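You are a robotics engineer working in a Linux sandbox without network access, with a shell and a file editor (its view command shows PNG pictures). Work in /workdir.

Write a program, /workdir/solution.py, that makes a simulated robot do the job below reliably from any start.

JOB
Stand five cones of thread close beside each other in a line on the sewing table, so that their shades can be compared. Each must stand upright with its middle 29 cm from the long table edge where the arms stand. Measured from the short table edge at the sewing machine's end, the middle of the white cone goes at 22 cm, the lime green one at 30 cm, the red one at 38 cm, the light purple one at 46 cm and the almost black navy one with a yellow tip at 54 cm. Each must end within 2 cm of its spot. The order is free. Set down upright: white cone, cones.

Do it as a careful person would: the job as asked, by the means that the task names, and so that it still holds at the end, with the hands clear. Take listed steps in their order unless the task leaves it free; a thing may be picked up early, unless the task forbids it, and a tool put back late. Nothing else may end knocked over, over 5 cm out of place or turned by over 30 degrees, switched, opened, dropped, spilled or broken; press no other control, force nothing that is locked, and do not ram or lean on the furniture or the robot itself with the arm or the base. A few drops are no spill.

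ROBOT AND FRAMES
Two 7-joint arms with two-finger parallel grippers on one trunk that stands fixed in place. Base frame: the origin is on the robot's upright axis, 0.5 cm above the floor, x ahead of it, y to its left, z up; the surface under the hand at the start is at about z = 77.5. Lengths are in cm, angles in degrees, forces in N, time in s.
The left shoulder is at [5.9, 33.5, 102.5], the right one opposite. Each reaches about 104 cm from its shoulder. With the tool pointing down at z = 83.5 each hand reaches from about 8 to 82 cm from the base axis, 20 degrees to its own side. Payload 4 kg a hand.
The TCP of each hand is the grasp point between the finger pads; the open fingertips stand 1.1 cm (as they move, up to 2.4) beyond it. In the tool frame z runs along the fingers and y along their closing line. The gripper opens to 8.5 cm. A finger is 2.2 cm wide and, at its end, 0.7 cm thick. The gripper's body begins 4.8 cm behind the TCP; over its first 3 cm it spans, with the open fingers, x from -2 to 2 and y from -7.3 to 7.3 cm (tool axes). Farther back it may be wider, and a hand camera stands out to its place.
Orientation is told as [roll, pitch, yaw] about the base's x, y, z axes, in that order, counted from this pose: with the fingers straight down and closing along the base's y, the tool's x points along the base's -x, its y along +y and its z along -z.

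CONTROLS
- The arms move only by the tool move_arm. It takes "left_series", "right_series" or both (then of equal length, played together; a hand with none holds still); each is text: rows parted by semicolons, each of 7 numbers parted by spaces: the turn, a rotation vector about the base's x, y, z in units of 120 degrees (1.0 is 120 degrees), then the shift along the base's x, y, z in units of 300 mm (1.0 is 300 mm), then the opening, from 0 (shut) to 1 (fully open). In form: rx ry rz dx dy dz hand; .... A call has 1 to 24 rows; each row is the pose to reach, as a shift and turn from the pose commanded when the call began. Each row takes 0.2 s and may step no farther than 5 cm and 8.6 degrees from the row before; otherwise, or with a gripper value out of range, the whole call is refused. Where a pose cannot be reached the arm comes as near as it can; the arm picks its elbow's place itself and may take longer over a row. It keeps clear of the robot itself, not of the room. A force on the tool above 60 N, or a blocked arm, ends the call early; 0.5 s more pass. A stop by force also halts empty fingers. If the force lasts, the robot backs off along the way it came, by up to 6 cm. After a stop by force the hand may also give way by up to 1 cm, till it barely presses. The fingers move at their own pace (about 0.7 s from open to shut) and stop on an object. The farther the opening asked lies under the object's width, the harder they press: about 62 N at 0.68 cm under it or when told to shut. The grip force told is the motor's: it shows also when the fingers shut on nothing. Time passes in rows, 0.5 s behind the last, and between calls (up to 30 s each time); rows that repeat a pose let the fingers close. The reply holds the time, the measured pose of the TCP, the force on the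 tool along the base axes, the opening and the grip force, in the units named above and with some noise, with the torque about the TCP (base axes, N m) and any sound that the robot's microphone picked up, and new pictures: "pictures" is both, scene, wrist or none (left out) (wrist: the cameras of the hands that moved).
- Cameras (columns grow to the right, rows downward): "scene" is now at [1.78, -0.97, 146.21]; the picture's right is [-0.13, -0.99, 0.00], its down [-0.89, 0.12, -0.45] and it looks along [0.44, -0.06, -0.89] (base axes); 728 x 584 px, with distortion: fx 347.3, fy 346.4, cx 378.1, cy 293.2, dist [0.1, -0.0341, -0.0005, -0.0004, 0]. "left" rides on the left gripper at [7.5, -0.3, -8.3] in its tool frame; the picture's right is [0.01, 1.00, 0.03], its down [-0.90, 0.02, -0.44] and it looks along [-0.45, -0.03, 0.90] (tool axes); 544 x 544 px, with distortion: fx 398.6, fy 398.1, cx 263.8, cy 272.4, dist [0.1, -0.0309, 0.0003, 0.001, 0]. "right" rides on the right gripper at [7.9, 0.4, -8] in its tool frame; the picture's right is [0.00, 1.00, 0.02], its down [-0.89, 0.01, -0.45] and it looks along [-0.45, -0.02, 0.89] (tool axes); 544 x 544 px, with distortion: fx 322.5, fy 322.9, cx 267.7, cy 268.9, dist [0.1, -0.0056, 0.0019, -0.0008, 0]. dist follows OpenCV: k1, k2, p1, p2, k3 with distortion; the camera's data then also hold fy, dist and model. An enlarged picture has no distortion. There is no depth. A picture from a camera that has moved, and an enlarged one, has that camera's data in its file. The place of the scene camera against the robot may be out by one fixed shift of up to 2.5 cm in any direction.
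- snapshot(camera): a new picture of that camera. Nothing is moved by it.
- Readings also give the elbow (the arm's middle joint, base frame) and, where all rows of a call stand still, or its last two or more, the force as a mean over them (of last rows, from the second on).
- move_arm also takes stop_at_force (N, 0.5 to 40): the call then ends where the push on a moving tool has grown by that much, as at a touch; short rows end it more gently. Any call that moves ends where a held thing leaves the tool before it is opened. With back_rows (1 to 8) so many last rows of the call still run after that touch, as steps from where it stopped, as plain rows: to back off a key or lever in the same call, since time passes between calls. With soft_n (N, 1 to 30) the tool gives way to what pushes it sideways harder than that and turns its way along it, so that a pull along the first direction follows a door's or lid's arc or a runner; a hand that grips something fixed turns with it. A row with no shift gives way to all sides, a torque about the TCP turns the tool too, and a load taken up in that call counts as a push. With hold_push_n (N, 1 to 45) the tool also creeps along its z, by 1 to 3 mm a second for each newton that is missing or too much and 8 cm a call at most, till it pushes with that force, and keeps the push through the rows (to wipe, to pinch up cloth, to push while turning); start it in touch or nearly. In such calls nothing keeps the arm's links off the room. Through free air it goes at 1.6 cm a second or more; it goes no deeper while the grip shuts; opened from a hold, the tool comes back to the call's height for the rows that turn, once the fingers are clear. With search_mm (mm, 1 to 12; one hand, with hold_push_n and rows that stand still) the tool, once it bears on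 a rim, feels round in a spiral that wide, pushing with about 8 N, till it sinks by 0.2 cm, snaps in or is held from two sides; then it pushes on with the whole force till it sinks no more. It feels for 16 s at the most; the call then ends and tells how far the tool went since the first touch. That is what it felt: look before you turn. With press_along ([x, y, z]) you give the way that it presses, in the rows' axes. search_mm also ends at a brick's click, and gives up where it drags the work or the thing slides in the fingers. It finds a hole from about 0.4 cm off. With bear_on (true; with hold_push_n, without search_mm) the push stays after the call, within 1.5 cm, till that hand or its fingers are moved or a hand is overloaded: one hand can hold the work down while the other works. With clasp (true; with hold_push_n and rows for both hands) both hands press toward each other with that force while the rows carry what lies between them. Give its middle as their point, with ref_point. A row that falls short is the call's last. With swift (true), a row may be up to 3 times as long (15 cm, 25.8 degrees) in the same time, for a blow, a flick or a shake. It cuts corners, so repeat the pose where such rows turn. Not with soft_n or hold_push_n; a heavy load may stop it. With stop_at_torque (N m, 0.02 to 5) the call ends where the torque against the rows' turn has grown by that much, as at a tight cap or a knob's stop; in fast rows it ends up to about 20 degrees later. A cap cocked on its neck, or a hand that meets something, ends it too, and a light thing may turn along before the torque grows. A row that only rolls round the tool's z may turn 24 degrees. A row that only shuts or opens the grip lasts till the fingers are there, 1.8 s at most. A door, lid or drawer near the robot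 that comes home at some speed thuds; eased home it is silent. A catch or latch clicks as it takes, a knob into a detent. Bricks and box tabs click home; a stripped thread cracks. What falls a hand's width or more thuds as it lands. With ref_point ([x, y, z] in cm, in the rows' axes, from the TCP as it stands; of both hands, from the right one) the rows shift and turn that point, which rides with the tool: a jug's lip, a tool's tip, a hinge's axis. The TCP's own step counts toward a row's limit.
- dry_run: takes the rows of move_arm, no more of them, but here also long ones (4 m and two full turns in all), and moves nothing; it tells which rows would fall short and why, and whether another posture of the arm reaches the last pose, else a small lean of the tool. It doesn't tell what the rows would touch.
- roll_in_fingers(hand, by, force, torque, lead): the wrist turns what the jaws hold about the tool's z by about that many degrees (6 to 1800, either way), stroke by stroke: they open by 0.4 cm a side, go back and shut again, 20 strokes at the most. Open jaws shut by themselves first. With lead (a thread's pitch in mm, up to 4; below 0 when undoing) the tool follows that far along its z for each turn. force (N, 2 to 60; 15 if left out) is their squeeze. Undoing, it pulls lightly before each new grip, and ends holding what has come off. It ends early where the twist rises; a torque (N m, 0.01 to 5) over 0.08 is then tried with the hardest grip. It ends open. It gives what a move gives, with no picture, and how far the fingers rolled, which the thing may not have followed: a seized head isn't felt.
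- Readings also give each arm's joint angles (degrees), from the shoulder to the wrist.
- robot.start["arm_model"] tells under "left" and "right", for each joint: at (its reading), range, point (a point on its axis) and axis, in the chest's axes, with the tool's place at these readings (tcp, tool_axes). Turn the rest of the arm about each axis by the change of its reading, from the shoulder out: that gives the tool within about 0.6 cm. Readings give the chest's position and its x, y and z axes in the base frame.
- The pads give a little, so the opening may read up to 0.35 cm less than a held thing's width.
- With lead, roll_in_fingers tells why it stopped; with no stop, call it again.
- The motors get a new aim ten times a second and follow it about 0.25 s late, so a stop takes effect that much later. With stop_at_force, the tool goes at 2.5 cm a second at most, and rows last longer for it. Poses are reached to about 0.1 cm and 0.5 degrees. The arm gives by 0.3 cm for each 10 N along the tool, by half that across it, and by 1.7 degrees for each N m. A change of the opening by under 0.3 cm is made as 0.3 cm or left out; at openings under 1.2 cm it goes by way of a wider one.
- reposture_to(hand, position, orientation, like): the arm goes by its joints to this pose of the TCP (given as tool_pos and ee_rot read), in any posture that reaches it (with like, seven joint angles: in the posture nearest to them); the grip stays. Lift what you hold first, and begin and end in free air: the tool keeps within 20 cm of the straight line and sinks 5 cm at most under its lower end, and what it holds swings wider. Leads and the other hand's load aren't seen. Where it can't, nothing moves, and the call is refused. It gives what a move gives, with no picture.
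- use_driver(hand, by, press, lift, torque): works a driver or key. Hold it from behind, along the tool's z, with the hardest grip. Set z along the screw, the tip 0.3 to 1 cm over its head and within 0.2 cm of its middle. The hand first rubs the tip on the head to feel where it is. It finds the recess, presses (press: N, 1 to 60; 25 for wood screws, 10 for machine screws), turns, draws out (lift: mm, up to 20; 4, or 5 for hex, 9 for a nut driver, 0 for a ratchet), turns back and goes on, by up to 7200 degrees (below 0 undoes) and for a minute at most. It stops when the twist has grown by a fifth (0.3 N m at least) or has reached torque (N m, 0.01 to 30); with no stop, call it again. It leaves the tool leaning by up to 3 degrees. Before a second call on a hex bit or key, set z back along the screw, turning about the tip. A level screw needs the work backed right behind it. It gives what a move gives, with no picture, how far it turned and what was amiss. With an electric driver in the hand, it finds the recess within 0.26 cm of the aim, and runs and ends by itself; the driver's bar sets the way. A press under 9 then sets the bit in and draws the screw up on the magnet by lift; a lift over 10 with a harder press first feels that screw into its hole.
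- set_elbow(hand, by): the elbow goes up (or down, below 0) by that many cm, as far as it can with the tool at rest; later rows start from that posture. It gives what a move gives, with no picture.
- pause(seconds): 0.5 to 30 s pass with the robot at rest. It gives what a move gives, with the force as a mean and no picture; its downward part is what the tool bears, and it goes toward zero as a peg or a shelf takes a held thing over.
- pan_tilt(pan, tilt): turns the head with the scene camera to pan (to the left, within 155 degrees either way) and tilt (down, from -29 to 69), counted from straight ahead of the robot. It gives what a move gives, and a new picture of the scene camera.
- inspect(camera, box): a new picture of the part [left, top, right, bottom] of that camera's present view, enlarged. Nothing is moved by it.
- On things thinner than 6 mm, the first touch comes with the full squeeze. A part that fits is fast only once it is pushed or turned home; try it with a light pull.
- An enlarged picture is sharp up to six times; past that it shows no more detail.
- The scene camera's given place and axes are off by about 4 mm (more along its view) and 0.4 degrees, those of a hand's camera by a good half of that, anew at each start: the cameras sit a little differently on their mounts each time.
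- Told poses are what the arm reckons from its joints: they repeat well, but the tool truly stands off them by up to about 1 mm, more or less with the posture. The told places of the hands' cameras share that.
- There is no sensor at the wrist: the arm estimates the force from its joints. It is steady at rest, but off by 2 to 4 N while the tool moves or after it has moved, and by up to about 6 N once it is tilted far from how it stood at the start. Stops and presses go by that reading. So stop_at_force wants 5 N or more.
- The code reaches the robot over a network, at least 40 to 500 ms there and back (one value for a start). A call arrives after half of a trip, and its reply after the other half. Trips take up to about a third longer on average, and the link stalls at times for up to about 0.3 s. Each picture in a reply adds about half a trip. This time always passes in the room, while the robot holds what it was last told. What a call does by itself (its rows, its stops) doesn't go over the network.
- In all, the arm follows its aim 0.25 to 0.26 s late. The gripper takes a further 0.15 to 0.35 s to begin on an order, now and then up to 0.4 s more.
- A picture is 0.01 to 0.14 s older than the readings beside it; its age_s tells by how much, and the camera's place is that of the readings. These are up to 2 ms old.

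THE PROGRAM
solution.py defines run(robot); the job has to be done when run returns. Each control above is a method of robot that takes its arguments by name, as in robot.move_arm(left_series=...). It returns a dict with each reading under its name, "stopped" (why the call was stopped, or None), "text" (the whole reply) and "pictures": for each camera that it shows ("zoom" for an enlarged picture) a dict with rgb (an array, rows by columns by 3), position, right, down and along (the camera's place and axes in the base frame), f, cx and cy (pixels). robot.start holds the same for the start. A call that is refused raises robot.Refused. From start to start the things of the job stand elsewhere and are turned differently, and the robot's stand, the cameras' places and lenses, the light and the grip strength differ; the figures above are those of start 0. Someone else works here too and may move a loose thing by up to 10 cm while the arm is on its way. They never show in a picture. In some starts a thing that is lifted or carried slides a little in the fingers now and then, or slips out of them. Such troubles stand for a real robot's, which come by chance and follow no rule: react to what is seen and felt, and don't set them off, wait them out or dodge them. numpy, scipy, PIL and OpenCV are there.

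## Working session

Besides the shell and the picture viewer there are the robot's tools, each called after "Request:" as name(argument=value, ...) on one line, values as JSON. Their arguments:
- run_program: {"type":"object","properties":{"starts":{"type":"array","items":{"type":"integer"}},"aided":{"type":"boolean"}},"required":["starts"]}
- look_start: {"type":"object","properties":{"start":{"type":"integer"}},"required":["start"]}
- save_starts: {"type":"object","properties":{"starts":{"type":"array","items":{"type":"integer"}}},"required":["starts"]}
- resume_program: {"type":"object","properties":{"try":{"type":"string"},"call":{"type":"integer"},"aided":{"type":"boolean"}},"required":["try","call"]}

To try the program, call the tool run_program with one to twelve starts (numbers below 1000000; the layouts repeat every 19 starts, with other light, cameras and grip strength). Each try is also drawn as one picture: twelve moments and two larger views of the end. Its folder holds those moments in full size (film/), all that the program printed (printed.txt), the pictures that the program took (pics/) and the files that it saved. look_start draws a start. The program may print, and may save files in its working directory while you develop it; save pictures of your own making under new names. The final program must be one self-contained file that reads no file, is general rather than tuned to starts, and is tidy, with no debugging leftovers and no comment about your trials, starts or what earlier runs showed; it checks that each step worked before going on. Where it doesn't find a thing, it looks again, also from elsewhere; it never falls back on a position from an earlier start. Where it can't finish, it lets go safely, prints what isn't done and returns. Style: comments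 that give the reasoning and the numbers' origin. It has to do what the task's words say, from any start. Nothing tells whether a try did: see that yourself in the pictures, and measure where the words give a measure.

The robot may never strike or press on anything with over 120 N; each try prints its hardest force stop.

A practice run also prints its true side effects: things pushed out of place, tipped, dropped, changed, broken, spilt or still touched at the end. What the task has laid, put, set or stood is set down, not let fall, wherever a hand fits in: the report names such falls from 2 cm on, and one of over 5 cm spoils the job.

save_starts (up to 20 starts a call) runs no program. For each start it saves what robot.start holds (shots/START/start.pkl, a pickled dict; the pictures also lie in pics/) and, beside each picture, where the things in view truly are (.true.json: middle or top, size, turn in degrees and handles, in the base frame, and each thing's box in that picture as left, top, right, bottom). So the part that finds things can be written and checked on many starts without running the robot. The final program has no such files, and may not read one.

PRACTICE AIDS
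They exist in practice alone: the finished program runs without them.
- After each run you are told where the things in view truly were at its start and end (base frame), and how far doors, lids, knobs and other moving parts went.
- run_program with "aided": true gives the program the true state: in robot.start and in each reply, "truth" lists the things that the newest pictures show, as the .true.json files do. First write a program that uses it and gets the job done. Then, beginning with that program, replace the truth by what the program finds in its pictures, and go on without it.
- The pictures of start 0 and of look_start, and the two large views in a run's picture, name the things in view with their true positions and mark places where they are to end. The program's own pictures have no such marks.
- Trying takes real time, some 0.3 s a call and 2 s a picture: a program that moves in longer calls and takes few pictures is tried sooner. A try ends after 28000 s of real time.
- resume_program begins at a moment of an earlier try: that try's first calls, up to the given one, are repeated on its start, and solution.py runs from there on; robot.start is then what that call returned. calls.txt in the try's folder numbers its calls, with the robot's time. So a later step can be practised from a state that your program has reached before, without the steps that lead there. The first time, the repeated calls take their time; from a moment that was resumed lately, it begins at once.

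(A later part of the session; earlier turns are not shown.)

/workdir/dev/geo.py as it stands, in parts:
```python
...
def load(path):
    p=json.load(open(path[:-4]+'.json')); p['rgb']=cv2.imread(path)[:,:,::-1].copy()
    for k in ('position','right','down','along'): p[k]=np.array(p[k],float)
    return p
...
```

Request:
run_program(starts=[2,5,10,11,13,15,16,18], aided=true)

```text
start 2: the program ran to its end; ended at 177 s after 83 calls; force stops 0; side effects: cone navy tipped; picture: runs/005_start2/film.png
truly, at the start (base frame, cm): cone of thread middle [36.2, 28.8, 84.5], turned 93.0 degrees; table behind the tape measure top [52.9, 7.7, 78.8], turned 93.0 degrees; cone of thread middle [37.6, 2.9, 84.4], turned 93.0 degrees; cone of thread middle [35.9, 15.8, 84.5], turned 93.0 degrees; cone of thread middle [53.5, -26.9, 84.5], turned 83.0 degrees; cone of thread middle [48.9, -12.8, 84.4], turned -19.0 degrees; upper satin facing middle [56.5, 36.0, 78.8], its own corners [[63.3, 28.2, 78.8], [62.3, 44.4, 78.8], [49.6, 43.7, 78.8], [50.5, 27.6, 78.8]], 100% lying open; lower satin facing middle [56.5, 35.8, 78.8], its own corners [[63.9, 27.7, 78.8], [62.9, 44.7, 78.8], [49.0, 43.9, 78.8], [50.0, 27.0, 78.8]], 100% lying open; lid middle [77.1, 17.7, 98.6], turned 93.0 degrees; water bottle middle [77.1, 17.7, 88.9], turned 93.0 degrees; dark trimming middle [72.6, 17.5, 78.8], its own corners [[73.3, 16.4, 78.8], [72.6, 19.0, 78.8], [71.6, 17.9, 78.8], [71.6, 16.6, 78.8]], 100% lying open; glitter trimming middle [77.3, 23.4, 78.9], its own corners [[78.6, 20.7, 78.8], [80.3, 24.7, 78.8], [74.7, 25.3, 78.8], [74.7, 22.3, 78.8]], 100% lying open; white paper slip middle [81.0, 33.4, 78.8], its own corners [[89.3, 29.3, 78.8],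 [87.3, 40.4, 78.8], [72.4, 38.5, 78.8], [75.2, 25.3, 79.0]], 100% lying open; phone middle [83.7, 40.9, 79.7], turned 94.0 degrees; phone wallet case middle [83.4, 41.7, 79.0], turned 94.0 degrees; tape measure middle [72.5, 4.2, 79.3], its own corners [[93.4, -19.7, 79.1], [79.3, 13.3, 78.8], [79.1, 13.3, 80.7], [92.4, -21.3, 78.9]], 79% lying open
truly, at the end (base frame, cm): cone of thread middle [50.6, 23.5, 84.5], turned 93.0 degrees; table behind the tape measure top [52.9, 7.7, 78.8], turned 93.0 degrees; cone of thread middle [37.6, 2.9, 84.4], turned 93.0 degrees; cone of thread middle [46.1, 7.4, 84.5], turned 95.0 degrees; cone of thread middle [51.8, -0.3, 84.5], turned 83.0 degrees; cone of thread middle [41.6, -15.1, 80.7], turned 78.0 degrees; lid middle [77.1, 17.7, 98.6], turned 93.0 degrees
end [(0, 0.1), (0, 18.5), (0, 5.3), (0, 0.1), (0, 0.1)]

start 5: the program ran to its end; ended at 173 s after 71 calls; force stops 0; side effects: cone navy tipped; cone lime tipped; picture: runs/005_start5/film.png
truly, at the start (base frame, cm): cone of thread middle [36.4, 29.2, 82.9], turned 93.0 degrees; table behind the tape measure top [52.9, 8.0, 77.2], turned 93.0 degrees; cone of thread middle [37.6, 3.2, 82.8], turned 93.0 degrees; cone of thread middle [36.0, 16.2, 82.9], turned 93.0 degrees; cone of thread middle [44.8, -14.9, 82.9], turned -48.0 degrees; cone of thread middle [34.2, -7.1, 82.8], turned -33.0 degrees; tape measure middle [72.6, 4.4, 77.7], its own corners [[93.3, -19.7, 77.5], [79.4, 13.4, 77.2], [79.1, 13.5, 79.1], [92.3, -21.3, 77.3]], 79% lying open; upper satin facing middle [56.7, 36.2, 77.3], its own corners [[63.5, 28.4, 77.3], [62.6, 44.6, 77.3], [49.9, 44.0, 77.3], [50.7, 27.8, 77.3]], 100% lying open; lower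 satin facing middle [56.8, 36.0, 77.2], its own corners [[64.1, 27.9, 77.2], [63.2, 44.9, 77.2], [49.3, 44.2, 77.2], [50.2, 27.3, 77.2]], 100% lying open; glitter sleeve piece middle [73.4, -31.7, 77.3], its own corners [[88.3, -57.3, 77.5], [85.5, -35.2, 77.3], [58.5, -14.8, 77.3], [58.1, -30.3, 77.4]], 100% lying open; glitter edged snippet middle [77.8, -23.4, 77.2], its own corners [[78.3, -26.4, 77.2], [80.4, -22.3, 77.2], [75.2, -22.8, 77.2], [76.4, -25.8, 77.2]], 100% lying open; lid middle [77.2, 17.8, 97.0], turned 93.0 degrees; black crepe offcut middle [61.6, -41.0, 77.2], its own corners [[72.2, -39.9, 77.2], [69.2, -33.9, 77.2], [56.9, -30.8, 77.2], [54.2, -54.4, 77.2]], 100% lying open; water bottle middle [77.2, 17.8, 87.3], turned 93.0 degrees; dark trimming middle [72.7, 17.6, 77.2], its own corners [[73.4, 16.5, 77.2], [72.8, 19.2, 77.2], [71.7, 18.0, 77.2], [71.7, 16.8, 77.2]], 100% lying open; dressmaking pin middle [89.1, -19.5, 77.8], turned -38.0 degrees
truly, at the end (base frame, cm): cone of thread middle [50.5, 23.9, 82.9], turned 93.0 degrees; table behind the tape measure top [52.9, 8.0, 77.2], turned 93.0 degrees; cone of thread middle [37.7, 4.8, 79.1], turned 144.0 degrees; cone of thread middle [51.5, 8.0, 82.9], turned 93.0 degrees; cone of thread middle [51.9, 0.0, 82.9], turned -48.0 degrees; cone of thread middle [41.3, -4.0, 79.1], turned -46.0 degrees; lid middle [77.2, 17.8, 97.0], turned 93.0 degrees
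end [(0, 0.1), (92, 17.3), (0, 0.1), (0, 0.1), (0, 0.1)]

start 10: the program ran to its end; ended at 183 s after 84 calls; force stops 0; side effects: cone navy tipped; cone tipped; picture: runs/005_start10/film.png
truly, at the start (base frame, cm): cone of thread middle [41.0, 31.0, 84.7], turned 95.0 degrees; table behind the tape measure top [58.4, 10.5, 79.0], turned 95.0 degrees; cone of thread middle [43.3, 5.1, 84.6], turned 95.0 degrees; cone of thread middle [41.2, 18.0, 84.7], turned 95.0 degrees; cone of thread middle [55.6, -14.2, 84.7], turned 120.0 degrees; cone of thread middle [32.1, -6.3, 84.6], turned 35.0 degrees; upper satin facing middle [61.1, 38.8, 79.1], its own corners [[68.2, 31.3, 79.1], [66.7, 47.4, 79.1], [54.0, 46.3, 79.1], [55.4, 30.2, 79.1]], 100% lying open; lower satin facing middle [61.1, 38.6, 79.0], its own corners [[68.7, 30.8, 79.0], [67.2, 47.7, 79.0], [53.4, 46.5, 79.0], [54.9, 29.6, 79.0]], 100% lying open; lid middle [82.3, 21.2, 98.8], turned 95.0 degrees; water bottle middle [82.3, 21.2, 89.1], turned 95.0 degrees
truly, at the end (base frame, cm): cone of thread middle [43.5, 27.6, 80.9], turned 14.0 degrees; table behind the tape measure top [58.4, 10.5, 79.0], turned 95.0 degrees; cone of thread middle [56.2, 18.3, 84.6], turned 97.0 degrees; cone of thread middle [56.8, 10.2, 84.7], turned 97.0 degrees; cone of thread middle [57.6, 2.4, 84.7], turned 120.0 degrees; cone of thread middle [45.8, -8.1, 80.9], turned -48.0 degrees
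end [(0, 0.1), (0, 0.0), (0, 0.2), (0, 0.0), (0, 0.1)]

start 11: the program ran to its end; ended at 124 s after 69 calls; force stops 1, the hardest at 67 N; side effects: cone lime tipped; cone tipped; picture: runs/005_start11/film.png
truly, at the start (base frame, cm): cone of thread middle [44.0, 31.0, 82.8], turned 92.0 degrees; table behind the tape measure top [60.2, 9.4, 77.1], turned 92.0 degrees; cone of thread middle [44.8, 5.0, 82.7], turned 92.0 degrees; cone of thread middle [43.4, 17.9, 82.8], turned 92.0 degrees; cone of thread middle [55.6, -4.7, 82.8], turned 135.0 degrees; cone of thread middle [43.2, -2.6, 82.7], turned -40.0 degrees; upper satin facing middle [64.5, 37.6, 77.2], its own corners [[71.2, 29.6, 77.2], [70.6, 45.8, 77.2], [57.9, 45.5, 77.2], [58.4, 29.3, 77.2]], 100% lying open; lower satin facing middle [64.6, 37.4, 77.1], its own corners [[71.7, 29.1, 77.1], [71.2, 46.1, 77.1], [57.3, 45.7, 77.1], [57.8, 28.7, 77.1]], 100% lying open; lid middle [84.6, 18.7, 96.9], turned 92.0 degrees; water bottle middle [84.6, 18.7, 87.2], turned 92.0 degrees; dark trimming middle [80.1, 18.6, 77.1], its own corners [[80.8, 17.5, 77.2], [80.2, 20.2, 77.1], [79.1, 19.0, 77.1], [79.1, 17.8, 77.2]], 100% lying open; glitter trimming middle [85.0, 24.4, 77.2], its own corners [[86.2, 21.6, 77.1], [88.1, 25.7, 77.1], [82.5, 26.4, 77.1], [82.4, 23.4, 77.1]], 100% lying open; white paper slip middle [89.0, 34.3, 77.1], its own corners [[97.2, 29.9, 77.1], [95.5, 41.1, 77.1], [80.6, 39.7, 77.1], [82.9, 26.4, 77.4]], 100% lying open; tape measure middle [79.7, 5.4, 77.6], its own corners [[99.9, -19.2, 77.4], [86.7, 14.2, 77.1], [86.5, 14.3, 79.0], [98.9, -20.7, 77.2]], 79% lying open
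truly, at the end (base frame, cm): cone of thread middle [58.2, 25.3, 82.8], turned 92.0 degrees; table behind the tape measure top [60.2, 9.4, 77.1], turned 92.0 degrees; cone of thread middle [52.6, 5.8, 79.0], turned 108.0 degrees; cone of thread middle [53.9, 17.4, 79.0], turned 165.0 degrees; cone of thread middle [59.1, 1.4, 82.8], turned 134.0 degrees; cone of thread middle [59.2, -6.6, 82.7], turned -40.0 degrees
stopped 1 stopped in row 5 (left hand): the force on the tool passed its limit at 67 N (the readings are from after the stop); the commanded pose is now the measured one
end [(0, 0.1), (92, 12.9), (92, 9.4), (0, 0.1), (0, 0.1)]

start 13: the program ran to its end; ended at 179 s after 85 calls; force stops 0; side effects: cone tipped; cone tipped; picture: runs/005_start13/film.png
truly, at the start (base frame, cm): cone of thread middle [42.6, 17.2, 83.4], turned 86.0 degrees; table behind the tape measure top [56.5, -5.9, 77.7], turned 86.0 degrees; cone of thread middle [40.7, -8.8, 83.3], turned 86.0 degrees; cone of thread middle [40.6, 4.3, 83.4], turned 86.0 degrees; cone of thread middle [42.9, -43.4, 83.4], turned 98.0 degrees; cone of thread middle [32.5, -31.6, 83.3], turned 54.0 degrees; lower satin facing middle [63.6, 21.5, 77.7], its own corners [[69.9, 12.5, 77.7], [71.1, 29.5, 77.7], [57.2, 30.5, 77.7], [56.0, 13.6, 77.7]], 100% lying open; upper satin facing middle [63.6, 21.7, 77.7], its own corners [[69.4, 13.2, 77.7], [70.5, 29.3, 77.7], [57.8, 30.3, 77.7], [56.6, 14.1, 77.7]], 100% lying open; lid middle [81.7, 0.9, 97.5], turned 86.0 degrees; water bottle middle [81.7, 0.9, 87.8], turned 86.0 degrees; dark trimming middle [77.2, 1.3, 77.7], its own corners [[77.8, 0.1, 77.7], [77.5, 2.8, 77.7], [76.3, 1.8, 77.7], [76.2, 0.6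, 77.7]], 100% lying open; glitter trimming middle [82.7, 6.6, 77.8], its own corners [[83.6, 3.7, 77.7], [85.9, 7.6, 77.7], [80.3, 8.8, 77.7], [80.0, 5.9, 77.7]], 100% lying open; tape measure middle [75.5, -11.8, 78.2], its own corners [[93.2, -38.2, 78.0], [83.4, -3.7, 77.7], [83.1, -3.6, 79.6], [92.0, -39.7, 77.8]], 79% lying open; white paper slip middle [87.6, 16.0, 77.7], its own corners [[95.3, 10.9, 77.7], [94.8, 22.2, 77.7], [79.7, 22.2, 77.7], [80.8, 8.7, 77.9]], 100% lying open; black crepe offcut middle [59.2, -55.5, 77.7], its own corners [[69.9, -55.8, 77.7], [67.6, -49.4, 77.7], [55.8, -44.8, 77.7], [50.2, -68.0, 77.7]], 100% lying open; glitter sleeve piece middle [72.0, -47.7, 77.8], its own corners [[83.7, -75.0, 77.9], [83.6, -52.7, 77.7], [59.3, -29.2, 77.8], [57.0, -44.5, 77.9]], 100% lying open
truly, at the end (base frame, cm): cone of thread middle [47.4, 11.3, 79.6], turned 66.0 degrees; table behind the tape measure top [56.5, -5.9, 77.7], turned 86.0 degrees; cone of thread middle [55.6, 2.1, 83.3], turned 86.0 degrees; cone of thread middle [36.3, -27.2, 79.6], turned 176.0 degrees; cone of thread middle [54.4, -13.9, 83.4], turned 97.0 degrees; cone of thread middle [53.9, -21.8, 83.3], turned 54.0 degrees
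end [(0, 0.1), (0, 0.1), (0, 0.1), (0, 0.1), (0, 0.0)]

start 15: the program ran to its end; ended at 196 s after 85 calls; force stops 0; side effects: cone navy tipped; cone tipped; picture: runs/005_start15/film.png
truly, at the start (base frame, cm): cone of thread middle [41.4, 27.3, 83.5], turned 93.0 degrees; table behind the tape measure top [58.1, 6.2, 77.8], turned 93.0 degrees; cone of thread middle [42.9, 1.3, 83.4], turned 93.0 degrees; cone of thread middle [41.1, 14.2, 83.5], turned 93.0 degrees; cone of thread middle [52.7, -33.4, 83.5], turned -15.0 degrees; cone of thread middle [38.2, -23.5, 83.4], turned 171.0 degrees; lower satin facing middle [61.7, 34.3, 77.8], its own corners [[69.1, 26.2, 77.8], [68.1, 43.2, 77.8], [54.2, 42.4, 77.8], [55.2, 25.4, 77.8]], 100% lying open; upper satin facing middle [61.7, 34.5, 77.9], its own corners [[68.5, 26.8, 77.9], [67.5, 42.9, 77.9], [54.8, 42.2, 77.9], [55.7, 26.0, 77.9]], 100% lying open; lid middle [82.3, 16.2, 97.6], turned 93.0 degrees; water bottle middle [82.3, 16.2, 87.9], turned 93.0 degrees; dark trimming middle [77.8, 16.0, 77.8], its own corners [[78.6, 14.9, 77.9], [77.9, 17.6, 77.8], [76.8, 16.4, 77.8], [76.8, 15.2, 77.9]], 100% lying open; glitter trimming middle [82.5, 21.9, 77.9], its own corners [[83.8, 19.2, 77.8], [85.6, 23.3, 77.8], [79.9, 23.8, 77.8], [79.9, 20.9, 77.8]], 100% lying open; tape measure middle [77.8, 2.8, 78.3], its own corners [[98.8, -21.1, 78.1], [84.5, 11.8, 77.8], [84.3, 11.9, 79.7], [97.7, -22.7, 77.9]], 79% lying open
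truly, at the end (base frame, cm): cone of thread middle [46.8, 17.2, 79.7], turned 83.0 degrees; table behind the tape measure top [58.1, 6.2, 77.8], turned 93.0 degrees; cone of thread middle [56.1, 14.1, 83.4], turned 93.0 degrees; cone of thread middle [56.7, 6.3, 83.5], turned 93.0 degrees; cone of thread middle [56.9, -1.8, 83.5], turned -14.0 degrees; cone of thread middle [45.0, -16.8, 79.7], turned 10.0 degrees
end [(0, 0.0), (0, 0.1), (0, 0.2), (0, 0.1), (0, 0.1)]

start 16: the program ran to its end; ended at 190 s after 85 calls; force stops 0; side effects: cone tipped; cone tipped; picture: runs/005_start16/film.png
truly, at the start (base frame, cm): cone of thread middle [38.1, 18.6, 84.6], turned 87.0 degrees; table behind the tape measure top [52.6, -4.1, 78.9], turned 87.0 degrees; cone of thread middle [36.9, -7.4, 84.5], turned 87.0 degrees; cone of thread middle [36.5, 5.6, 84.6], turned 87.0 degrees; cone of thread middle [42.5, -36.7, 84.6], turned 165.0 degrees; cone of thread middle [31.7, -17.8, 84.5], turned -111.0 degrees; upper satin facing middle [59.0, 23.7, 79.0], its own corners [[65.1, 15.3, 79.0], [65.7, 31.4, 79.0], [53.0, 32.0, 79.0], [52.3, 15.9, 79.0]], 100% lying open; lower satin facing middle [59.1, 23.5, 78.9], its own corners [[65.6, 14.7, 78.9], [66.3, 31.7, 78.9], [52.4, 32.3, 78.9], [51.7, 15.3, 78.9]], 100% lying open; lid middle [77.7, 3.4, 98.7], turned 87.0 degrees; glitter sleeve piece middle [69.2, -45.6, 79.0], its own corners [[81.6, -72.5, 79.2], [80.9, -50.2, 79.0], [56.0, -27.3, 79.0], [54.1, -42.7, 79.1]], 100% lying open; water bottle middle [77.7, 3.4, 89.0], turned 87.0 degrees; glitter edged snippet middle [74.4, -37.7, 78.9], its own corners [[74.6, -40.7, 78.9], [77.1, -36.8, 78.9], [71.8, -36.8, 78.9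], [72.7, -40.0, 78.9]], 100% lying open; black crepe offcut middle [56.6, -53.7, 78.9], its own corners [[67.3, -53.6, 78.9], [64.8, -47.3, 78.9], [52.9, -43.1, 78.9], [47.9, -66.4, 78.9]], 100% lying open; dark trimming middle [73.2, 3.6, 78.9], its own corners [[73.8, 2.4, 78.9], [73.4, 5.1, 78.9], [72.2, 4.1, 78.9], [72.1, 2.9, 78.9]], 100% lying open; tape measure middle [71.8, -9.6, 79.4], its own corners [[90.2, -35.5, 79.2], [79.4, -1.2, 78.9], [79.2, -1.1, 80.8], [89.0, -37.0, 79.0]], 79% lying open; glitter trimming middle [78.5, 9.0, 79.0], its own corners [[79.5, 6.2, 78.9], [81.7, 10.1, 78.9], [76.1, 11.2, 78.9], [75.8, 8.2, 78.9]], 100% lying open
truly, at the end (base frame, cm): cone of thread middle [42.8, 12.8, 80.8], turned 77.0 degrees; table behind the tape measure top [52.6, -4.1, 78.9], turned 87.0 degrees; cone of thread middle [51.6, 3.9, 84.5], turned 87.0 degrees; cone of thread middle [36.2, -13.5, 80.8], turned 170.0 degrees; cone of thread middle [50.6, -12.0, 84.6], turned 164.0 degrees; cone of thread middle [50.3, -20.0, 84.5], turned -111.0 degrees
end [(0, 0.1), (0, 0.1), (0, 0.0), (0, 0.1), (0, 0.0)]

start 18: the program ran to its end; ended at 173 s after 84 calls; force stops 0; side effects: cone navy tipped; cone tipped; cone of thread was let fall 4 cm into its place; picture: runs/005_start18/film.png
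truly, at the start (base frame, cm): cone of thread middle [37.1, 21.9, 84.4], turned 86.0 degrees; table behind the tape measure top [51.2, -1.0, 78.6], turned 86.0 degrees; cone of thread middle [35.5, -4.1, 84.3], turned 86.0 degrees; cone of thread middle [35.3, 9.0, 84.4], turned 86.0 degrees; cone of thread middle [45.9, -20.4, 84.4], turned 175.0 degrees; cone of thread middle [23.4, -10.7, 84.3], turned -153.0 degrees; lower satin facing middle [58.1, 26.4, 78.6], its own corners [[64.5, 17.5, 78.6], [65.6, 34.4, 78.6], [51.7, 35.3, 78.6], [50.6, 18.4, 78.6]], 100% lying open; upper satin facing middle [58.1, 26.6, 78.7], its own corners [[64.0, 18.1, 78.7], [65.0, 34.3, 78.7], [52.2, 35.1, 78.7], [51.2, 18.9, 78.7]], 100% lying open; lid middle [76.4, 5.9, 98.5], turned 86.0 degrees; water bottle middle [76.4, 5.9, 88.8], turned 86.0 degrees; dark trimming middle [71.9, 6.3, 78.7], its own corners [[72.5, 5.1, 78.7], [72.2, 7.8, 78.7], [71.0, 6.8, 78.7], [70.8, 5.6, 78.7]], 100% lying open; tape measure middle [70.3, -6.9, 79.2], its own corners [[88.2, -33.2, 78.9], [78.1, 1.3, 78.6], [77.9, 1.4, 80.5], [87.0, -34.6, 78.8]], 79% lying open; glitter trimming middle [77.3, 11.6, 78.8], its own corners [[78.2, 8.7, 78.7], [80.5, 12.6, 78.6], [75.0, 13.8, 78.7], [74.6, 10.9, 78.6]], 100% lying open; glitter sleeve piece middle [67.0, -42.8, 78.8], its own corners [[79.0, -70.0, 78.9], [78.7, -47.7, 78.7], [54.2, -24.3, 78.7], [52.0, -39.6, 78.9]], 100% lying open; black crepe offcut middle [54.3, -50.7, 78.6], its own corners [[65.0, -50.8, 78.7], [62.6, -44.5, 78.6], [50.8, -40.0, 78.6], [45.4, -63.2, 78.6]], 100% lying open
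truly, at the end (base frame, cm): cone of thread middle [36.9, 16.6, 80.5], turned 119.0 degrees; cone of thread middle [50.3, 7.1, 84.3], turned 86.0 degrees; cone of thread middle [49.6, -0.9, 84.4], turned 86.0 degrees; cone of thread middle [49.1, -8.9, 84.4], turned 174.0 degrees; cone of thread middle [32.3, -20.9, 80.5], turned -180.0 degrees; lid middle [76.4, 5.9, 98.5], turned 86.0 degrees
end [(0, 0.1), (0, 0.0), (0, 0.1), (0, 0.1), (0, 0.1)]
```

```bash
cd /workdir; python3 - <<'EOF'
import re
for s,n in ((2,30),(5,48),(11,46)):
    print('==',s); prev=None
    for l in open(f'runs/005_start{s}/steps.txt').read().split('\n')[:n+12]:
        if l.startswith('   '):
            if l!=prev and s!=11 and ('left' in last): print(l[:170]) if any(k in last for k in('around','held','down','carry')) else None
            prev=l
        else:
            last=l
            if any(k in l for k in ('around','closed','held','carry','down','stopped')) and ('left' in l): print(re.sub(r' J \[.*?\]| the commanded pose.*|\] \[.*?\] gap','',l)[:150])
EOF
for s in 10 13 15 16 18; do grep -E "held|down" runs/005_start$s/steps.txt | awk '{printf "%s gap %s %s | ", $6,$11,$12}'; echo; done; grep -hE "reach|heard" runs/005_*/steps.txt | cut -c1-30,150-420 | head
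```

```text
== 2
13.4 around left [35.93, 15.78, 86.79 8.53 0.0 F [1.1, 0.8, 2.1] []
15.5 closed left [35.93, 15.78, 86.82 3.8 46.7 F [0.8, 0.9, 2.6] []
16.4 held left [35.91, 15.8, 89.28 3.8 46.9 F [-0.2, 0.5, -2.5] []
      [36.2, 28.8, 84.5] 0 | [37.6, 2.9, 84.4] 0 | [35.9, 15.8, 87.0] 0 | [53.5, -26.9, 84.5] 0 | [48.9, -12.8, 84.4] 0
18.7 carry left [44.34, 7.29, 89.25 3.8 47.1 F [-0.3, 0.1, -0.8] []
19.8 carry left [46.13, 7.5, 89.31 3.8 46.7 F [-0.5, 0.1, -0.5] ['left hand out of reach, approached as far as the arm can: row 2 (row 2: joint 6, 7 a
      [36.2, 28.8, 84.5] 0 | [37.6, 2.9, 84.4] 0 | [46.1, 7.5, 87.0] 0 | [53.5, -26.9, 84.5] 0 | [48.9, -12.8, 84.4] 0
22.2 down left [46.04, 7.54, 86.83 3.8 47.2 F [0.0, 0.8, -1.2] ["stopped in row 1 (left hand): the force on the tool changed by as much as was asked;
      [36.2, 28.8, 84.5] 0 | [37.6, 2.9, 84.4] 0 | [46.0, 7.5, 84.5] 0 | [53.5, -26.9, 84.5] 0 | [48.9, -12.8, 84.4] 0
36.4 around left [36.23, 28.79, 86.77 8.53 0.1 F [0.6, 0.3, 2.2] []
39.1 closed left [36.24, 28.8, 86.82 3.8 46.9 F [0.5, 0.4, 1.7] []
40.1 held left [36.17, 28.79, 89.29 3.8 46.1 F [-0.2, 0.5, -1.1] []
      [36.1, 28.8, 87.0] 0 | [37.6, 2.9, 84.4] 0 | [46.1, 7.5, 84.5] 0 | [53.5, -26.9, 84.5] 0 | [48.9, -12.8, 84.4] 0
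42.5 carry left [50.62, 23.6, 89.17 3.8 46.6 F [-0.6, 0.7, -0.8] []
      [50.6, 23.6, 86.9] 0 | [37.6, 2.9, 84.4] 0 | [46.1, 7.5, 84.5] 0 | [53.5, -26.9, 84.5] 0 | [48.9, -12.8, 84.4] 0
44.8 down left [50.64, 23.6, 86.82 3.8 46.4 F [-0.4, 0.4, 0.5] ["stopped in row 1 (left hand): the force on the tool changed by as much as was asked;
      [50.6, 23.6, 84.5] 0 | [37.6, 2.9, 84.4] 0 | [46.1, 7.5, 84.5] 0 | [53.5, -26.9, 84.5] 0 | [48.9, -12.8, 84.4] 0
60.4 around left [38.03, 4.91, 93.8 8.48 0.1 F [0.1, 1.2, 1.7] ['left hand out of reach, approached as far as the arm can: row 3 (row 3: joint 6, 7 at
== 5
16.2 around left [35.9, 16.12, 85.2 8.52 0.1 F [-1.5, -1.2, -0.1] []
18.3 closed left [35.91, 16.13, 85.24 3.79 36.9 F [-1.4, -1.4, 0.0] []
19.3 held left [36.06, 16.29, 87.67 3.79 37.0 F [-1.8, -1.8, -4.2] []
      [36.4, 29.2, 82.9] 0 | [37.6, 3.2, 82.8] 0 | [36.1, 16.3, 85.4] 0 | [44.8, -14.9, 82.9] 0 | [34.2, -7.1, 82.8] 0
21.8 carry left [44.39, 7.45, 87.74 3.79 36.7 F [-0.3, 0.8, -2.3] []
23.5 carry left [51.38, 7.98, 87.64 3.79 36.9 F [-1.7, -0.4, -0.5] []
      [36.4, 29.2, 82.9] 0 | [37.6, 3.2, 82.8] 0 | [51.4, 8.0, 85.3] 0 | [44.8, -14.9, 82.9] 0 | [34.2, -7.1, 82.8] 0
26.2 down left [51.36, 7.98, 85.28 3.79 37.0 F [-0.2, -1.7, -1.6] ["stopped in row 1 (left hand): the force on the tool changed by as much as was aske
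      [36.4, 29.2, 82.9] 0 | [37.6, 3.2, 82.8] 0 | [51.4, 8.0, 82.9] 0 | [44.8, -14.9, 82.9] 0 | [34.2, -7.1, 82.8] 0
43.2 around left [36.47, 29.19, 85.24 8.47 0.1 F [-0.7, -1.0, 3.6] []
46.0 closed left [36.46, 29.25, 85.31 3.79 36.6 F [-0.3, -0.2, 0.9] []
47.1 held left [36.37, 29.15, 87.68 3.79 36.0 F [-0.9, 0.2, -3.4] []
      [36.3, 29.1, 85.3] 1 | [37.6, 3.2, 82.8] 0 | [51.5, 8.0, 82.9] 0 | [44.8, -14.9, 82.9] 0 | [34.2, -7.1, 82.8] 0
50.0 carry left [50.63, 23.95, 87.65 3.79 36.5 F [-2.8, -1.2, -1.3] []
      [50.5, 23.9, 85.3] 0 | [37.6, 3.2, 82.8] 0 | [51.5, 8.0, 82.9] 0 | [44.8, -14.9, 82.9] 0 | [34.2, -7.1, 82.8] 0
52.5 down left [50.54, 23.95, 85.33 3.79 36.9 F [-0.3, -0.4, -0.4] ["stopped in row 1 (left hand): the force on the tool changed by as much as was ask
      [50.4, 23.9, 82.9] 0 | [37.6, 3.2, 82.8] 0 | [51.5, 8.0, 82.9] 0 | [44.8, -14.9, 82.9] 0 | [34.2, -7.1, 82.8] 0
67.1 around left [37.72, 3.3, 92.61 8.47 0.1 F [-1.3, -1.0, 2.1] ['left hand out of reach, approached as far as the arm can: row 1 (row 1: joint 1 at 
69.4 closed left [37.72, 3.3, 92.63 0.0 27.0 F [-1.3, -1.0, 2.1] []
70.5 held left [37.72, 3.37, 91.15 0.0 27.1 F [0.0, -0.8, 0.0] ['left hand out of reach, approached as far as the arm can: row 1 (row 1: joint 1 at it
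72.5 carry left [45.29, 7.86, 89.64 0.0 26.8 F [18.0, 7.8, 37.6] []
74.4 carry left [42.08, 15.24, 85.78 0.0 27.1 F [-0.8, -0.7, -0.8] []
76.3 carry left [51.04, 15.86, 87.63 0.0 26.6 F [-2.7, -2.1, 0.3] []
      [50.5, 23.9, 82.9] 0 | [37.7, 4.8, 79.1] 92 | [51.5, 8.0, 82.9] 0 | [44.8, -14.9, 82.9] 0 | [34.2, -7.1, 82.8] 0
== 11
11.1 around left [43.34, 17.83, 85.15 8.51 0.1 F [-0.3, -1.3, 0.9] []
13.3 closed left [43.36, 17.85, 85.15 3.8 33.1 F [-1.2, -1.8, 0.5] []
14.1 held left [43.44, 17.89, 87.63 3.8 33.6 F [-1.4, -2.2, -1.2] []
16.2 carry left [50.84, 10.01, 87.54 3.8 33.4 F [-0.8, -1.6, -1.4] ['left hand out of reach, approached as far as the arm can: row 7 (row 7: joint 6, 
16.9 carry left [50.98, 9.93, 87.62 3.8 33.6 F [-0.9, -0.9, -1.7] ['left hand out of reach, approached as far as the arm can: row 1 (row 1: joint 6, 7
19.0 down left [51.01, 9.93, 85.14 3.8 33.6 F [0.0, -1.5, -0.3] ["stopped in row 1 (left hand): the force on the tool changed by as much as was asked;
32.7 around left [44.0, 30.91, 85.08 8.49 0.0 F [-0.2, -1.9, 0.6] []
34.3 closed left [43.99, 30.92, 85.09 3.8 33.9 F [-0.9, -1.2, 0.3] []
35.0 held left [44.03, 31.04, 87.62 3.8 33.9 F [-0.5, 0.4, -1.9] []
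37.2 carry left [58.16, 25.33, 87.57 3.8 33.8 F [-0.6, -1.0, -2.0] []
39.3 down left [58.12, 25.29, 85.09 3.8 33.9 F [-1.2, -1.0, -0.6] ["stopped in row 1 (left hand): the force on the tool changed by as much as was aske
51.8 around left [44.51, 6.48, 91.78 8.51 0.1 F [-0.3, -1.5, -0.7] ['left hand out of reach, approached as far as the arm can: row 3 (row 3: joint 6, 
53.4 closed left [44.54, 6.5, 91.81 0.0 27.7 F [-0.7, -1.6, -0.5] []
54.2 held left [44.47, 6.34, 90.75 0.0 27.4 F [-0.4, -2.1, 0.2] ['left hand out of reach, approached as far as the arm can: row 1 (row 1: joint 6, 7 a
55.3 carry left [49.08, 8.47, 90.73 0.0 27.4 F [5.2, 4.2, 34.9] ['left hand out of reach, approached as far as the arm can: row 3 (row 3: joint 6, 7 a
56.8 carry left [50.21, 14.15, 89.83 0.0 0.1 F [0.5, 1.0, -1.1] ['stops so far: 1, the hardest at 67 N', 'stopped in row 5 (left hand): the force on t
57.5 stopped left [50.12, 14.01, 89.92 0.0 0.1 F [0.4, -0.2, -0.2] ['stops so far: 1, the hardest at 67 N']
89.48] gap 3.78 63.6 | 87.08] gap 3.71 63.8 | 89.51] gap 3.78 62.3 | 87.06] gap 3.78 62.7 | 89.44] gap 3.78 61.5 | 87.11] gap 3.71 58.9 | 89.46] gap 3.71 63.8 | 87.04] gap 3.71 63.5 | 89.57] gap 3.78 63.8 | 86.97] gap 3.78 63.5 | 
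88.2] gap 3.83 37.7 | 85.78] gap 3.8 37.2 | 88.17] gap 3.83 37.6 | 85.75] gap 3.83 37.3 | 88.06] gap 3.8 38.0 | 85.8] gap 3.8 37.2 | 88.23] gap 3.8 37.4 | 85.82] gap 3.8 37.3 | 88.24] gap 3.76 37.6 | 85.78] gap 3.76 37.6 | 
88.27] gap 3.8 81.1 | 85.93] gap 3.8 81.3 | 88.26] gap 3.8 81.5 | 85.84] gap 3.8 81.9 | 88.3] gap 3.76 81.0 | 85.9] gap 3.76 81.6 | 88.16] gap 3.84 85.1 | 85.9] gap 3.84 85.3 | 88.28] gap 3.8 84.7 | 85.88] gap 3.8 84.4 | 
89.36] gap 3.85 54.6 | 86.9] gap 3.85 55.5 | 89.28] gap 3.85 54.5 | 86.9] gap 3.85 54.7 | 89.31] gap 3.82 53.8 | 86.95] gap 3.82 53.8 | 89.41] gap 3.85 53.5 | 86.99] gap 3.85 53.2 | 89.41] gap 3.82 54.7 | 86.84] gap 3.82 54.8 | 
89.07] gap 3.84 51.6 | 86.71] gap 3.84 51.3 | 89.09] gap 3.84 51.0 | 86.68] gap 3.84 50.9 | 89.06] gap 3.84 51.8 | 86.55] gap 3.84 51.9 | 89.08] gap 3.76 51.3 | 86.65] gap 3.76 51.5 | 89.13] gap 3.72 50.5 | 86.55] gap 3.72 50.2 | 
16.2 carry left [50.84, 10.01,nd out of reach, approached as far as the arm can: row 7 (row 7: joint 6, 7 at its end (1 is at the shoulder); short by 1.2 cm and 0.0 degrees)']
16.9 carry left [50.98, 9.93,  out of reach, approached as far as the arm can: row 1 (row 1: joint 6, 7 at its end (1 is at the shoulder); short by 1.8 cm and 0.0 degrees)']
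21.5 up left [50.93, 10.14, 91ut of reach, approached as far as the arm can: row 3 (row 3: joint 6, 7 at its end (1 is at the shoulder); short by 3.2 cm and 1.0 degrees)']
48.4 hover left [44.37, 7.41,  out of reach, approached as far as the arm can: row 7 (row 7: joint 6, 7 at its end (1 is at the shoulder); short by 0.8 cm and 1.0 degrees)']
51.8 around left [44.51, 6.48,nd out of reach, approached as far as the arm can: row 3 (row 3: joint 6, 7 at its end (1 is at the shoulder); short by 3.4 cm and 1.0 degrees)']
54.2 held left [44.47, 6.34, 9out of reach, approached as far as the arm can: row 1 (row 1: joint 6, 7 at its end (1 is at the shoulder); short by 1.2 cm and 1.0 degrees)']
55.3 carry left [49.08, 8.47,  out of reach, approached as far as the arm can: row 3 (row 3: joint 6, 7 at its end (1 is at the shoulder); short by 1.0 cm and 1.0 degrees)']
107.7 hover left [51.01, 23.61and out of reach, approached as far as the arm can: row 5 (row 5: joint 6, 7 at its end (1 is at the shoulder); short by 1.9 cm and 4.0 degrees)', 'stops so far: 1, the hardest at 67 N']
109.3 around left [51.74, 23.8and out of reach, approached as far as the arm can: row 1 (row 1: joint 6, 7 at its end (1 is at the shoulder); short by 1.2 cm and 2.0 degrees)', 'stops so far: 1, the hardest at 67 N']
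111.8 lift left [51.82, 23.93,d out of reach, approached as far as the arm can: row 1 (row 1: joint 6, 7 at its end (1 is at the shoulder); short by 2.5 cm and 7.0 degrees)', 'stops so far: 1, the hardest at 67 N']
```

```bash
cd /workdir && python3 - <<'EOF'
import re,pickle
for s,n in ((2,9),(5,24),(13,12)):
    st=pickle.load(open(f'shots/{s}/start.pkl','rb'))
    print('==',s,st['left_joint angles'],st['right_joint angles']); k=0
    for l in open(f'runs/005_start{s}/steps.txt').read().split('\n'):
        m=re.match(r'(\S+) (\w+) left (\[.*?\]) (\[.*?\]).* J (\[.*?\])',l)
        if m and m[2] not in('closed','open','held','down'):
            print(m[1],m[2],m[3],m[4].split()[-1],m[5]); k+=1
            if k>n*.7: break
for s in range(20):
    st=pickle.load(open(f'shots/{s}/start.pkl','rb')); print(s,[round(x) for x in st['left_joint angles']],[round(x) for x in st['right_joint angles']])
EOF
```

```text
== 2 [37.6, 33.0, 66.0, 83.5, -30.1, 82.8, -151.3] [0.5, 16.3, -32.8, 84.0, 8.9, 82.3, 146.7]
3.5 survey [41.92, 21.0, 121.04] 4.7] [62.2, 25.3, 83.1, 62.0, -26.6, 117.1, -175.4]
8.7 hover [35.9, 15.84, 96.34] 25.3] [85.7, 55.8, 112.2, 113.0, -50.4, 93.9, -169.8]
13.4 around [35.93, 15.78, 86.79] 24.9] [82.9, 63.5, 102.0, 121.9, -61.2, 85.5, -164.2]
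18.7 carry [44.34, 7.29, 89.25] 24.8] [73.2, 83.1, 117.7, 98.5, -78.2, 116.1, -175.1]
19.8 carry [46.13, 7.5, 89.31] 24.7] [70.5, 83.9, 118.3, 95.8, -80.4, 117.4, -175.7]
24.8 up [46.05, 7.72, 91.02] 24.8] [70.4, 81.7, 118.7, 94.8, -78.4, 117.5, -175.6]
27.7 survey [41.91, 21.04, 121.05] 4.7] [62.0, 25.8, 83.9, 61.8, -27.3, 117.7, -174.7]
== 5 [131.5, -43.3, 75.9, 86.2, 43.0, 102.4, 130.8] [5.3, 34.0, -33.6, 73.6, 18.5, 77.7, 141.8]
4.5 survey [42.06, 21.12, 120.89] 5.1] [151.1, -30.9, 90.8, 62.0, 29.6, 116.6, 127.8]
11.4 hover [36.03, 16.09, 94.74] 24.9] [150.5, -28.8, 101.6, 114.7, 31.9, 62.8, 91.9]
16.2 around [35.9, 16.12, 85.2] 24.9] [161.5, -37.0, 115.6, 123.4, 46.0, 48.8, 80.3]
21.8 carry [44.39, 7.45, 87.74] 24.9] [175.2, -44.9, 119.4, 99.4, 44.0, 63.0, 84.7]
23.5 carry [51.38, 7.98, 87.64] 24.9] [175.3, -50.7, 120.8, 87.1, 45.4, 69.0, 92.8]
29.6 up [51.38, 7.98, 94.71] 24.9] [174.1, -46.2, 116.5, 81.4, 41.5, 77.6, 95.9]
32.9 survey [42.01, 21.0, 120.93] 5.4] [150.7, -29.1, 93.5, 62.4, 27.5, 115.2, 129.5]
38.4 hover [36.35, 29.15, 94.63] 25.1] [120.7, -27.8, 92.9, 120.4, 31.5, 62.5, 111.5]
43.2 around [36.47, 29.19, 85.24] 25.0] [135.5, -34.5, 112.1, 129.5, 46.4, 46.6, 99.8]
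50.0 carry [50.63, 23.95, 87.65] 24.8] [151.5, -45.2, 117.5, 100.9, 45.1, 62.7, 105.6]
56.0 up [50.56, 23.89, 94.73] 25.2] [149.4, -40.5, 112.1, 94.6, 39.2, 72.5, 109.5]
59.1 survey [42.01, 21.01, 120.97] 5.2] [151.8, -28.1, 97.0, 61.7, 26.1, 115.3, 131.3]
65.2 hover [37.67, 3.24, 94.81] 24.6] [175.4, -50.3, 93.6, 98.8, 51.1, 81.7, 65.5]
67.1 around [37.72, 3.3, 92.61] 25.1] [175.4, -51.0, 96.1, 101.2, 52.2, 78.0, 64.5]
72.5 carry [45.29, 7.86, 89.64] 25.9] [168.1, -57.3, 96.4, 99.3, 60.2, 78.7, 71.2]
74.4 carry [42.08, 15.24, 85.78] 24.5] [158.2, -59.8, 95.8, 110.3, 60.8, 76.0, 72.8]
76.3 carry [51.04, 15.86, 87.63] 24.7] [158.6, -62.3, 96.8, 95.0, 62.3, 81.8, 85.4]
== 13 [2.8, 34.8, -38.6, 72.8, 21.2, 79.4, 139.8] [-50.0, 25.0, -78.5, 84.0, 24.5, 90.5, 152.7]
3.3 survey [41.97, 21.0, 120.98] 5.0] [-9.3, 17.7, -41.6, 59.5, 9.3, 110.6, 146.7]
7.3 hover [40.59, 4.27, 95.19] 25.0] [15.9, 28.8, -35.8, 92.7, 18.3, 64.7, 98.7]
11.8 around [40.64, 4.33, 85.69] 24.9] [18.1, 36.2, -32.2, 100.9, 24.0, 49.8, 94.1]
17.1 carry [48.07, -5.33, 88.21] 25.0] [26.7, 47.2, -31.0, 72.6, 24.5, 66.8, 95.9]
18.5 carry [54.89, -5.72, 88.18] 25.0] [26.2, 54.5, -30.3, 56.4, 25.0, 75.0, 103.1]
24.1 up [54.98, -5.75, 95.15] 25.0] [27.3, 51.4, -30.7, 49.1, 23.9, 84.3, 104.8]
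27.5 survey [41.99, 21.05, 121.06] 5.1] [-9.7, 18.2, -42.6, 59.1, 9.8, 111.1, 146.2]
31.1 hover [42.53, 17.16, 95.19] 25.0] [-3.5, 22.5, -36.4, 102.1, 15.0, 60.8, 116.6]
35.5 around [42.66, 17.19, 85.73] 25.0] [0.7, 30.8, -31.7, 110.6, 22.7, 44.8, 109.9]
0 [-16, 32, -52, 84, 25, 77, 142] [-7, 16, -40, 87, 10, 80, 146]
1 [-9, 12, -36, 89, 7, 81, 153] [18, 22, -22, 72, 8, 87, 141]
2 [38, 33, 66, 84, -30, 83, -151] [0, 16, -33, 84, 9, 82, 147]
3 [-2, 33, -43, 73, 22, 83, 141] [-1, 16, -33, 86, 9, 80, 147]
4 [-2, 18, -38, 83, 11, 83, 144] [-24, 32, -53, 83, 26, 77, 149]
5 [132, -43, 76, 86, 43, 102, 131] [5, 34, -34, 74, 18, 78, 142]
6 [-12, 28, -46, 78, 20, 82, 147] [-23, 33, -53, 82, 27, 78, 148]
7 [-1, 18, -37, 81, 11, 84, 144] [-42, 30, -78, 85, 30, 88, 145]
8 [-30, 21, -72, 84, 20, 89, 138] [-14, 18, -52, 85, 14, 83, 142]
9 [-15, 26, -46, 82, 19, 80, 149] [-37, 31, -76, 82, 30, 90, 143]
10 [130, -44, 75, 88, 43, 102, 131] [15, 20, -24, 70, 8, 92, 143]
11 [24, 27, 37, 84, -17, 74, -166] [3, 20, -36, 78, 12, 86, 141]
12 [2, 20, -37, 84, 12, 80, 141] [-12, 32, -50, 80, 24, 79, 142]
13 [3, 35, -39, 73, 21, 79, 140] [-50, 25, -78, 84, 24, 90, 153]
14 [-6, 18, -43, 80, 12, 87, 144] [-18, 26, -50, 79, 20, 84, 149]
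15 [-25, 30, -63, 80, 26, 85, 143] [1, 17, -33, 83, 9, 83, 146]
16 [-2, 29, -34, 79, 16, 77, 147] [-35, 40, -74, 84, 38, 84, 141]
17 [-26, 33, -67, 81, 30, 85, 140] [-8, 15, -41, 83, 10, 85, 147]
18 [-2, 19, -39, 85, 12, 80, 143] [-21, 18, -57, 87, 15, 83, 144]
19 [-2, 30, -35, 81, 17, 74, 146] [-26, 31, -63, 83, 28, 82, 142]
```

```bash
cd /workdir && cat > dev/kin.py <<'EOF'
import numpy as np, pickle
from scipy.spatial.transform import Rotation as Rot
from scipy.optimize import least_squares
S=pickle.load(open('/workdir/shots/0/start.pkl','rb')); M=S['arm_model']; CH=np.array(S['chest position'])
D=np.diag([-1.,1,-1])
def E(*a): return Rot.from_euler('xyz',a,degrees=True)
def fk(h,q):
    m=M[h]; R=np.eye(3); t=np.zeros(3); P=[]; A=[]
    for a,p,d in zip(np.array(m['axis']),np.array(m['point']),np.radians(np.array(q)-m['at'])):
        P.append(R@p+t+CH); A.append(R@a); Q=Rot.from_rotvec(a*d).as_matrix(); t=t+R@(p-Q@p); R=R@Q
    return R@np.array(m['tcp'])+t+CH, R@np.array(m['tool_axes']).T, np.array(P), np.array(A)
def ik(h,p,R,q0,w=.003):
    lo,hi=np.array(M[h]['range']).T
    def f(q):
        x,Q,_,_=fk(h,q); return np.r_[x-p,Rot.from_matrix(Q@(R.as_matrix()@D).T).as_rotvec(degrees=True)*.5,w*(q[2]-q0[2])*10,w*.1*(q-q0)]
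    r=least_squares(f,np.clip(q0,lo+1,hi-1),bounds=(lo,hi)); return r.x,np.linalg.norm(r.fun[:6])
if __name__=='__main__':
    for h,s in (('left',1),('right',-1)):
        for p,rpy in [((42,32,120),(-12,5,10)),((42,32,118),(-12,4,5)),((42,30,118),(-10,4,0)),((42,30,118),(-10,4,15)),((31,26,114),(0,5,10)),((31,22,114),(0,5,15)),((55,0,86),(0,0,90)),((58,-10,86),(0,0,90)),((36,30,86),(0,0,90)),((23,10,86),(0,0,90)),((23,22,86),(0,0,90))]:
            for j3 in (-30,-45):
                q,e=ik(h,np.array(p)*[1,s,1],E(*(np.array(rpy)*[s,1,s])),np.array([-10,20,j3,70,10,90,120.]))
                if h=='left' or p==(42,32,120): print(h,p,rpy,np.round(q),round(e,2),np.round(fk(h,q)[2][3]))
EOF
python3 dev/kin.py
```

```text
left (42, 32, 120) (-12, 5, 10) [-31.  12. -30.  68.  -7. 105. 170.] 0.0 [ 13.  38. 144.]
left (42, 32, 120) (-12, 5, 10) [-41.  14. -45.  68.  -3. 104. 166.] 0.0 [ 13.  40. 143.]
left (42, 32, 118) (-12, 4, 5) [-33.  11. -32.  72.  -6. 101. 175.] 0.02 [ 12.  38. 144.]
left (42, 32, 118) (-12, 4, 5) [-42.  13. -45.  72.  -3. 101. 172.] 0.0 [ 12.  40. 144.]
left (42, 30, 118) (-10, 4, 0) [-28.  12. -32.  71.  -4. 102. 175.] 0.03 [ 13.  38. 144.]
left (42, 30, 118) (-10, 4, 0) [-37.  14. -45.  71.  -1. 102. 172.] 0.0 [ 13.  39. 143.]
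left (42, 30, 118) (-10, 4, 15) [-28.   9. -30.  74.  -6.  99. 162.] 0.0 [ 12.  37. 144.]
left (42, 30, 118) (-10, 4, 15) [-39.  11. -45.  73.  -3.  99. 159.] 0.0 [ 12.  39. 144.]
left (31, 26, 114) (0, 5, 10) [-20.  -4. -30.  93.  -4.  95. 160.] 0.0 [  3.  32. 144.]
left (31, 26, 114) (0, 5, 10) [-37.  -4. -45.  92.  -5.  96. 162.] 0.0 [  3.  31. 144.]
left (31, 22, 114) (0, 5, 15) [-12.  -2. -30.  91.  -4.  95. 147.] 0.0 [  4.  33. 145.]
left (31, 22, 114) (0, 5, 15) [-28.  -2. -45.  91.  -4.  95. 148.] 0.0 [  4.  33. 144.]
left (55, 0, 86) (0, 0, 90) [ 20.  51. -30.  68.  25.  67.  40.] 0.0 [ 37.  23. 129.]
left (55, 0, 86) (0, 0, 90) [ 14.  55. -45.  68.  38.  71.  32.] 0.0 [ 40.  26. 127.]
left (58, -10, 86) (0, 0, 90) [ 31.  63. -30.  40.  27.  81.  40.] 0.0 [ 38.  14. 122.]
left (58, -10, 86) (0, 0, 90) [ 28.  66. -45.  40.  41.  84.  35.] 0.0 [ 40.  16. 120.]
left (36, 30, 86) (0, 0, 90) [-19.  20. -30. 127.  17.  36.  67.] 0.0 [ 19.  38. 142.]
left (36, 30, 86) (0, 0, 90) [-30.  23. -45. 127.  27.  39.  56.] 0.0 [ 20.  42. 141.]
left (23, 10, 86) (0, 0, 90) [ 29.  18. -30. 130.  16.  35.  20.] 0.0 [ 18.  27. 143.]
left (23, 10, 86) (0, 0, 90) [ 17.  22. -45. 130.  25.  37.   9.] 0.0 [ 21.  29. 142.]
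left (23, 22, 86) (0, 0, 90) [  5.   8. -30. 143.   8.  30.  48.] 0.0 [ 12.  33. 144.]
left (23, 22, 86) (0, 0, 90) [ -8.  10. -45. 143.  15.  31.  41.] 0.0 [ 13.  35. 144.]
right (42, 32, 120) (-12, 5, 10) [-31.  12. -30.  68.  -7. 105. 170.] 0.0 [ 13. -38. 144.]
right (42, 32, 120) (-12, 5, 10) [-41.  14. -45.  68.  -3. 104. 166.] 0.0 [ 13. -40. 143.]
```

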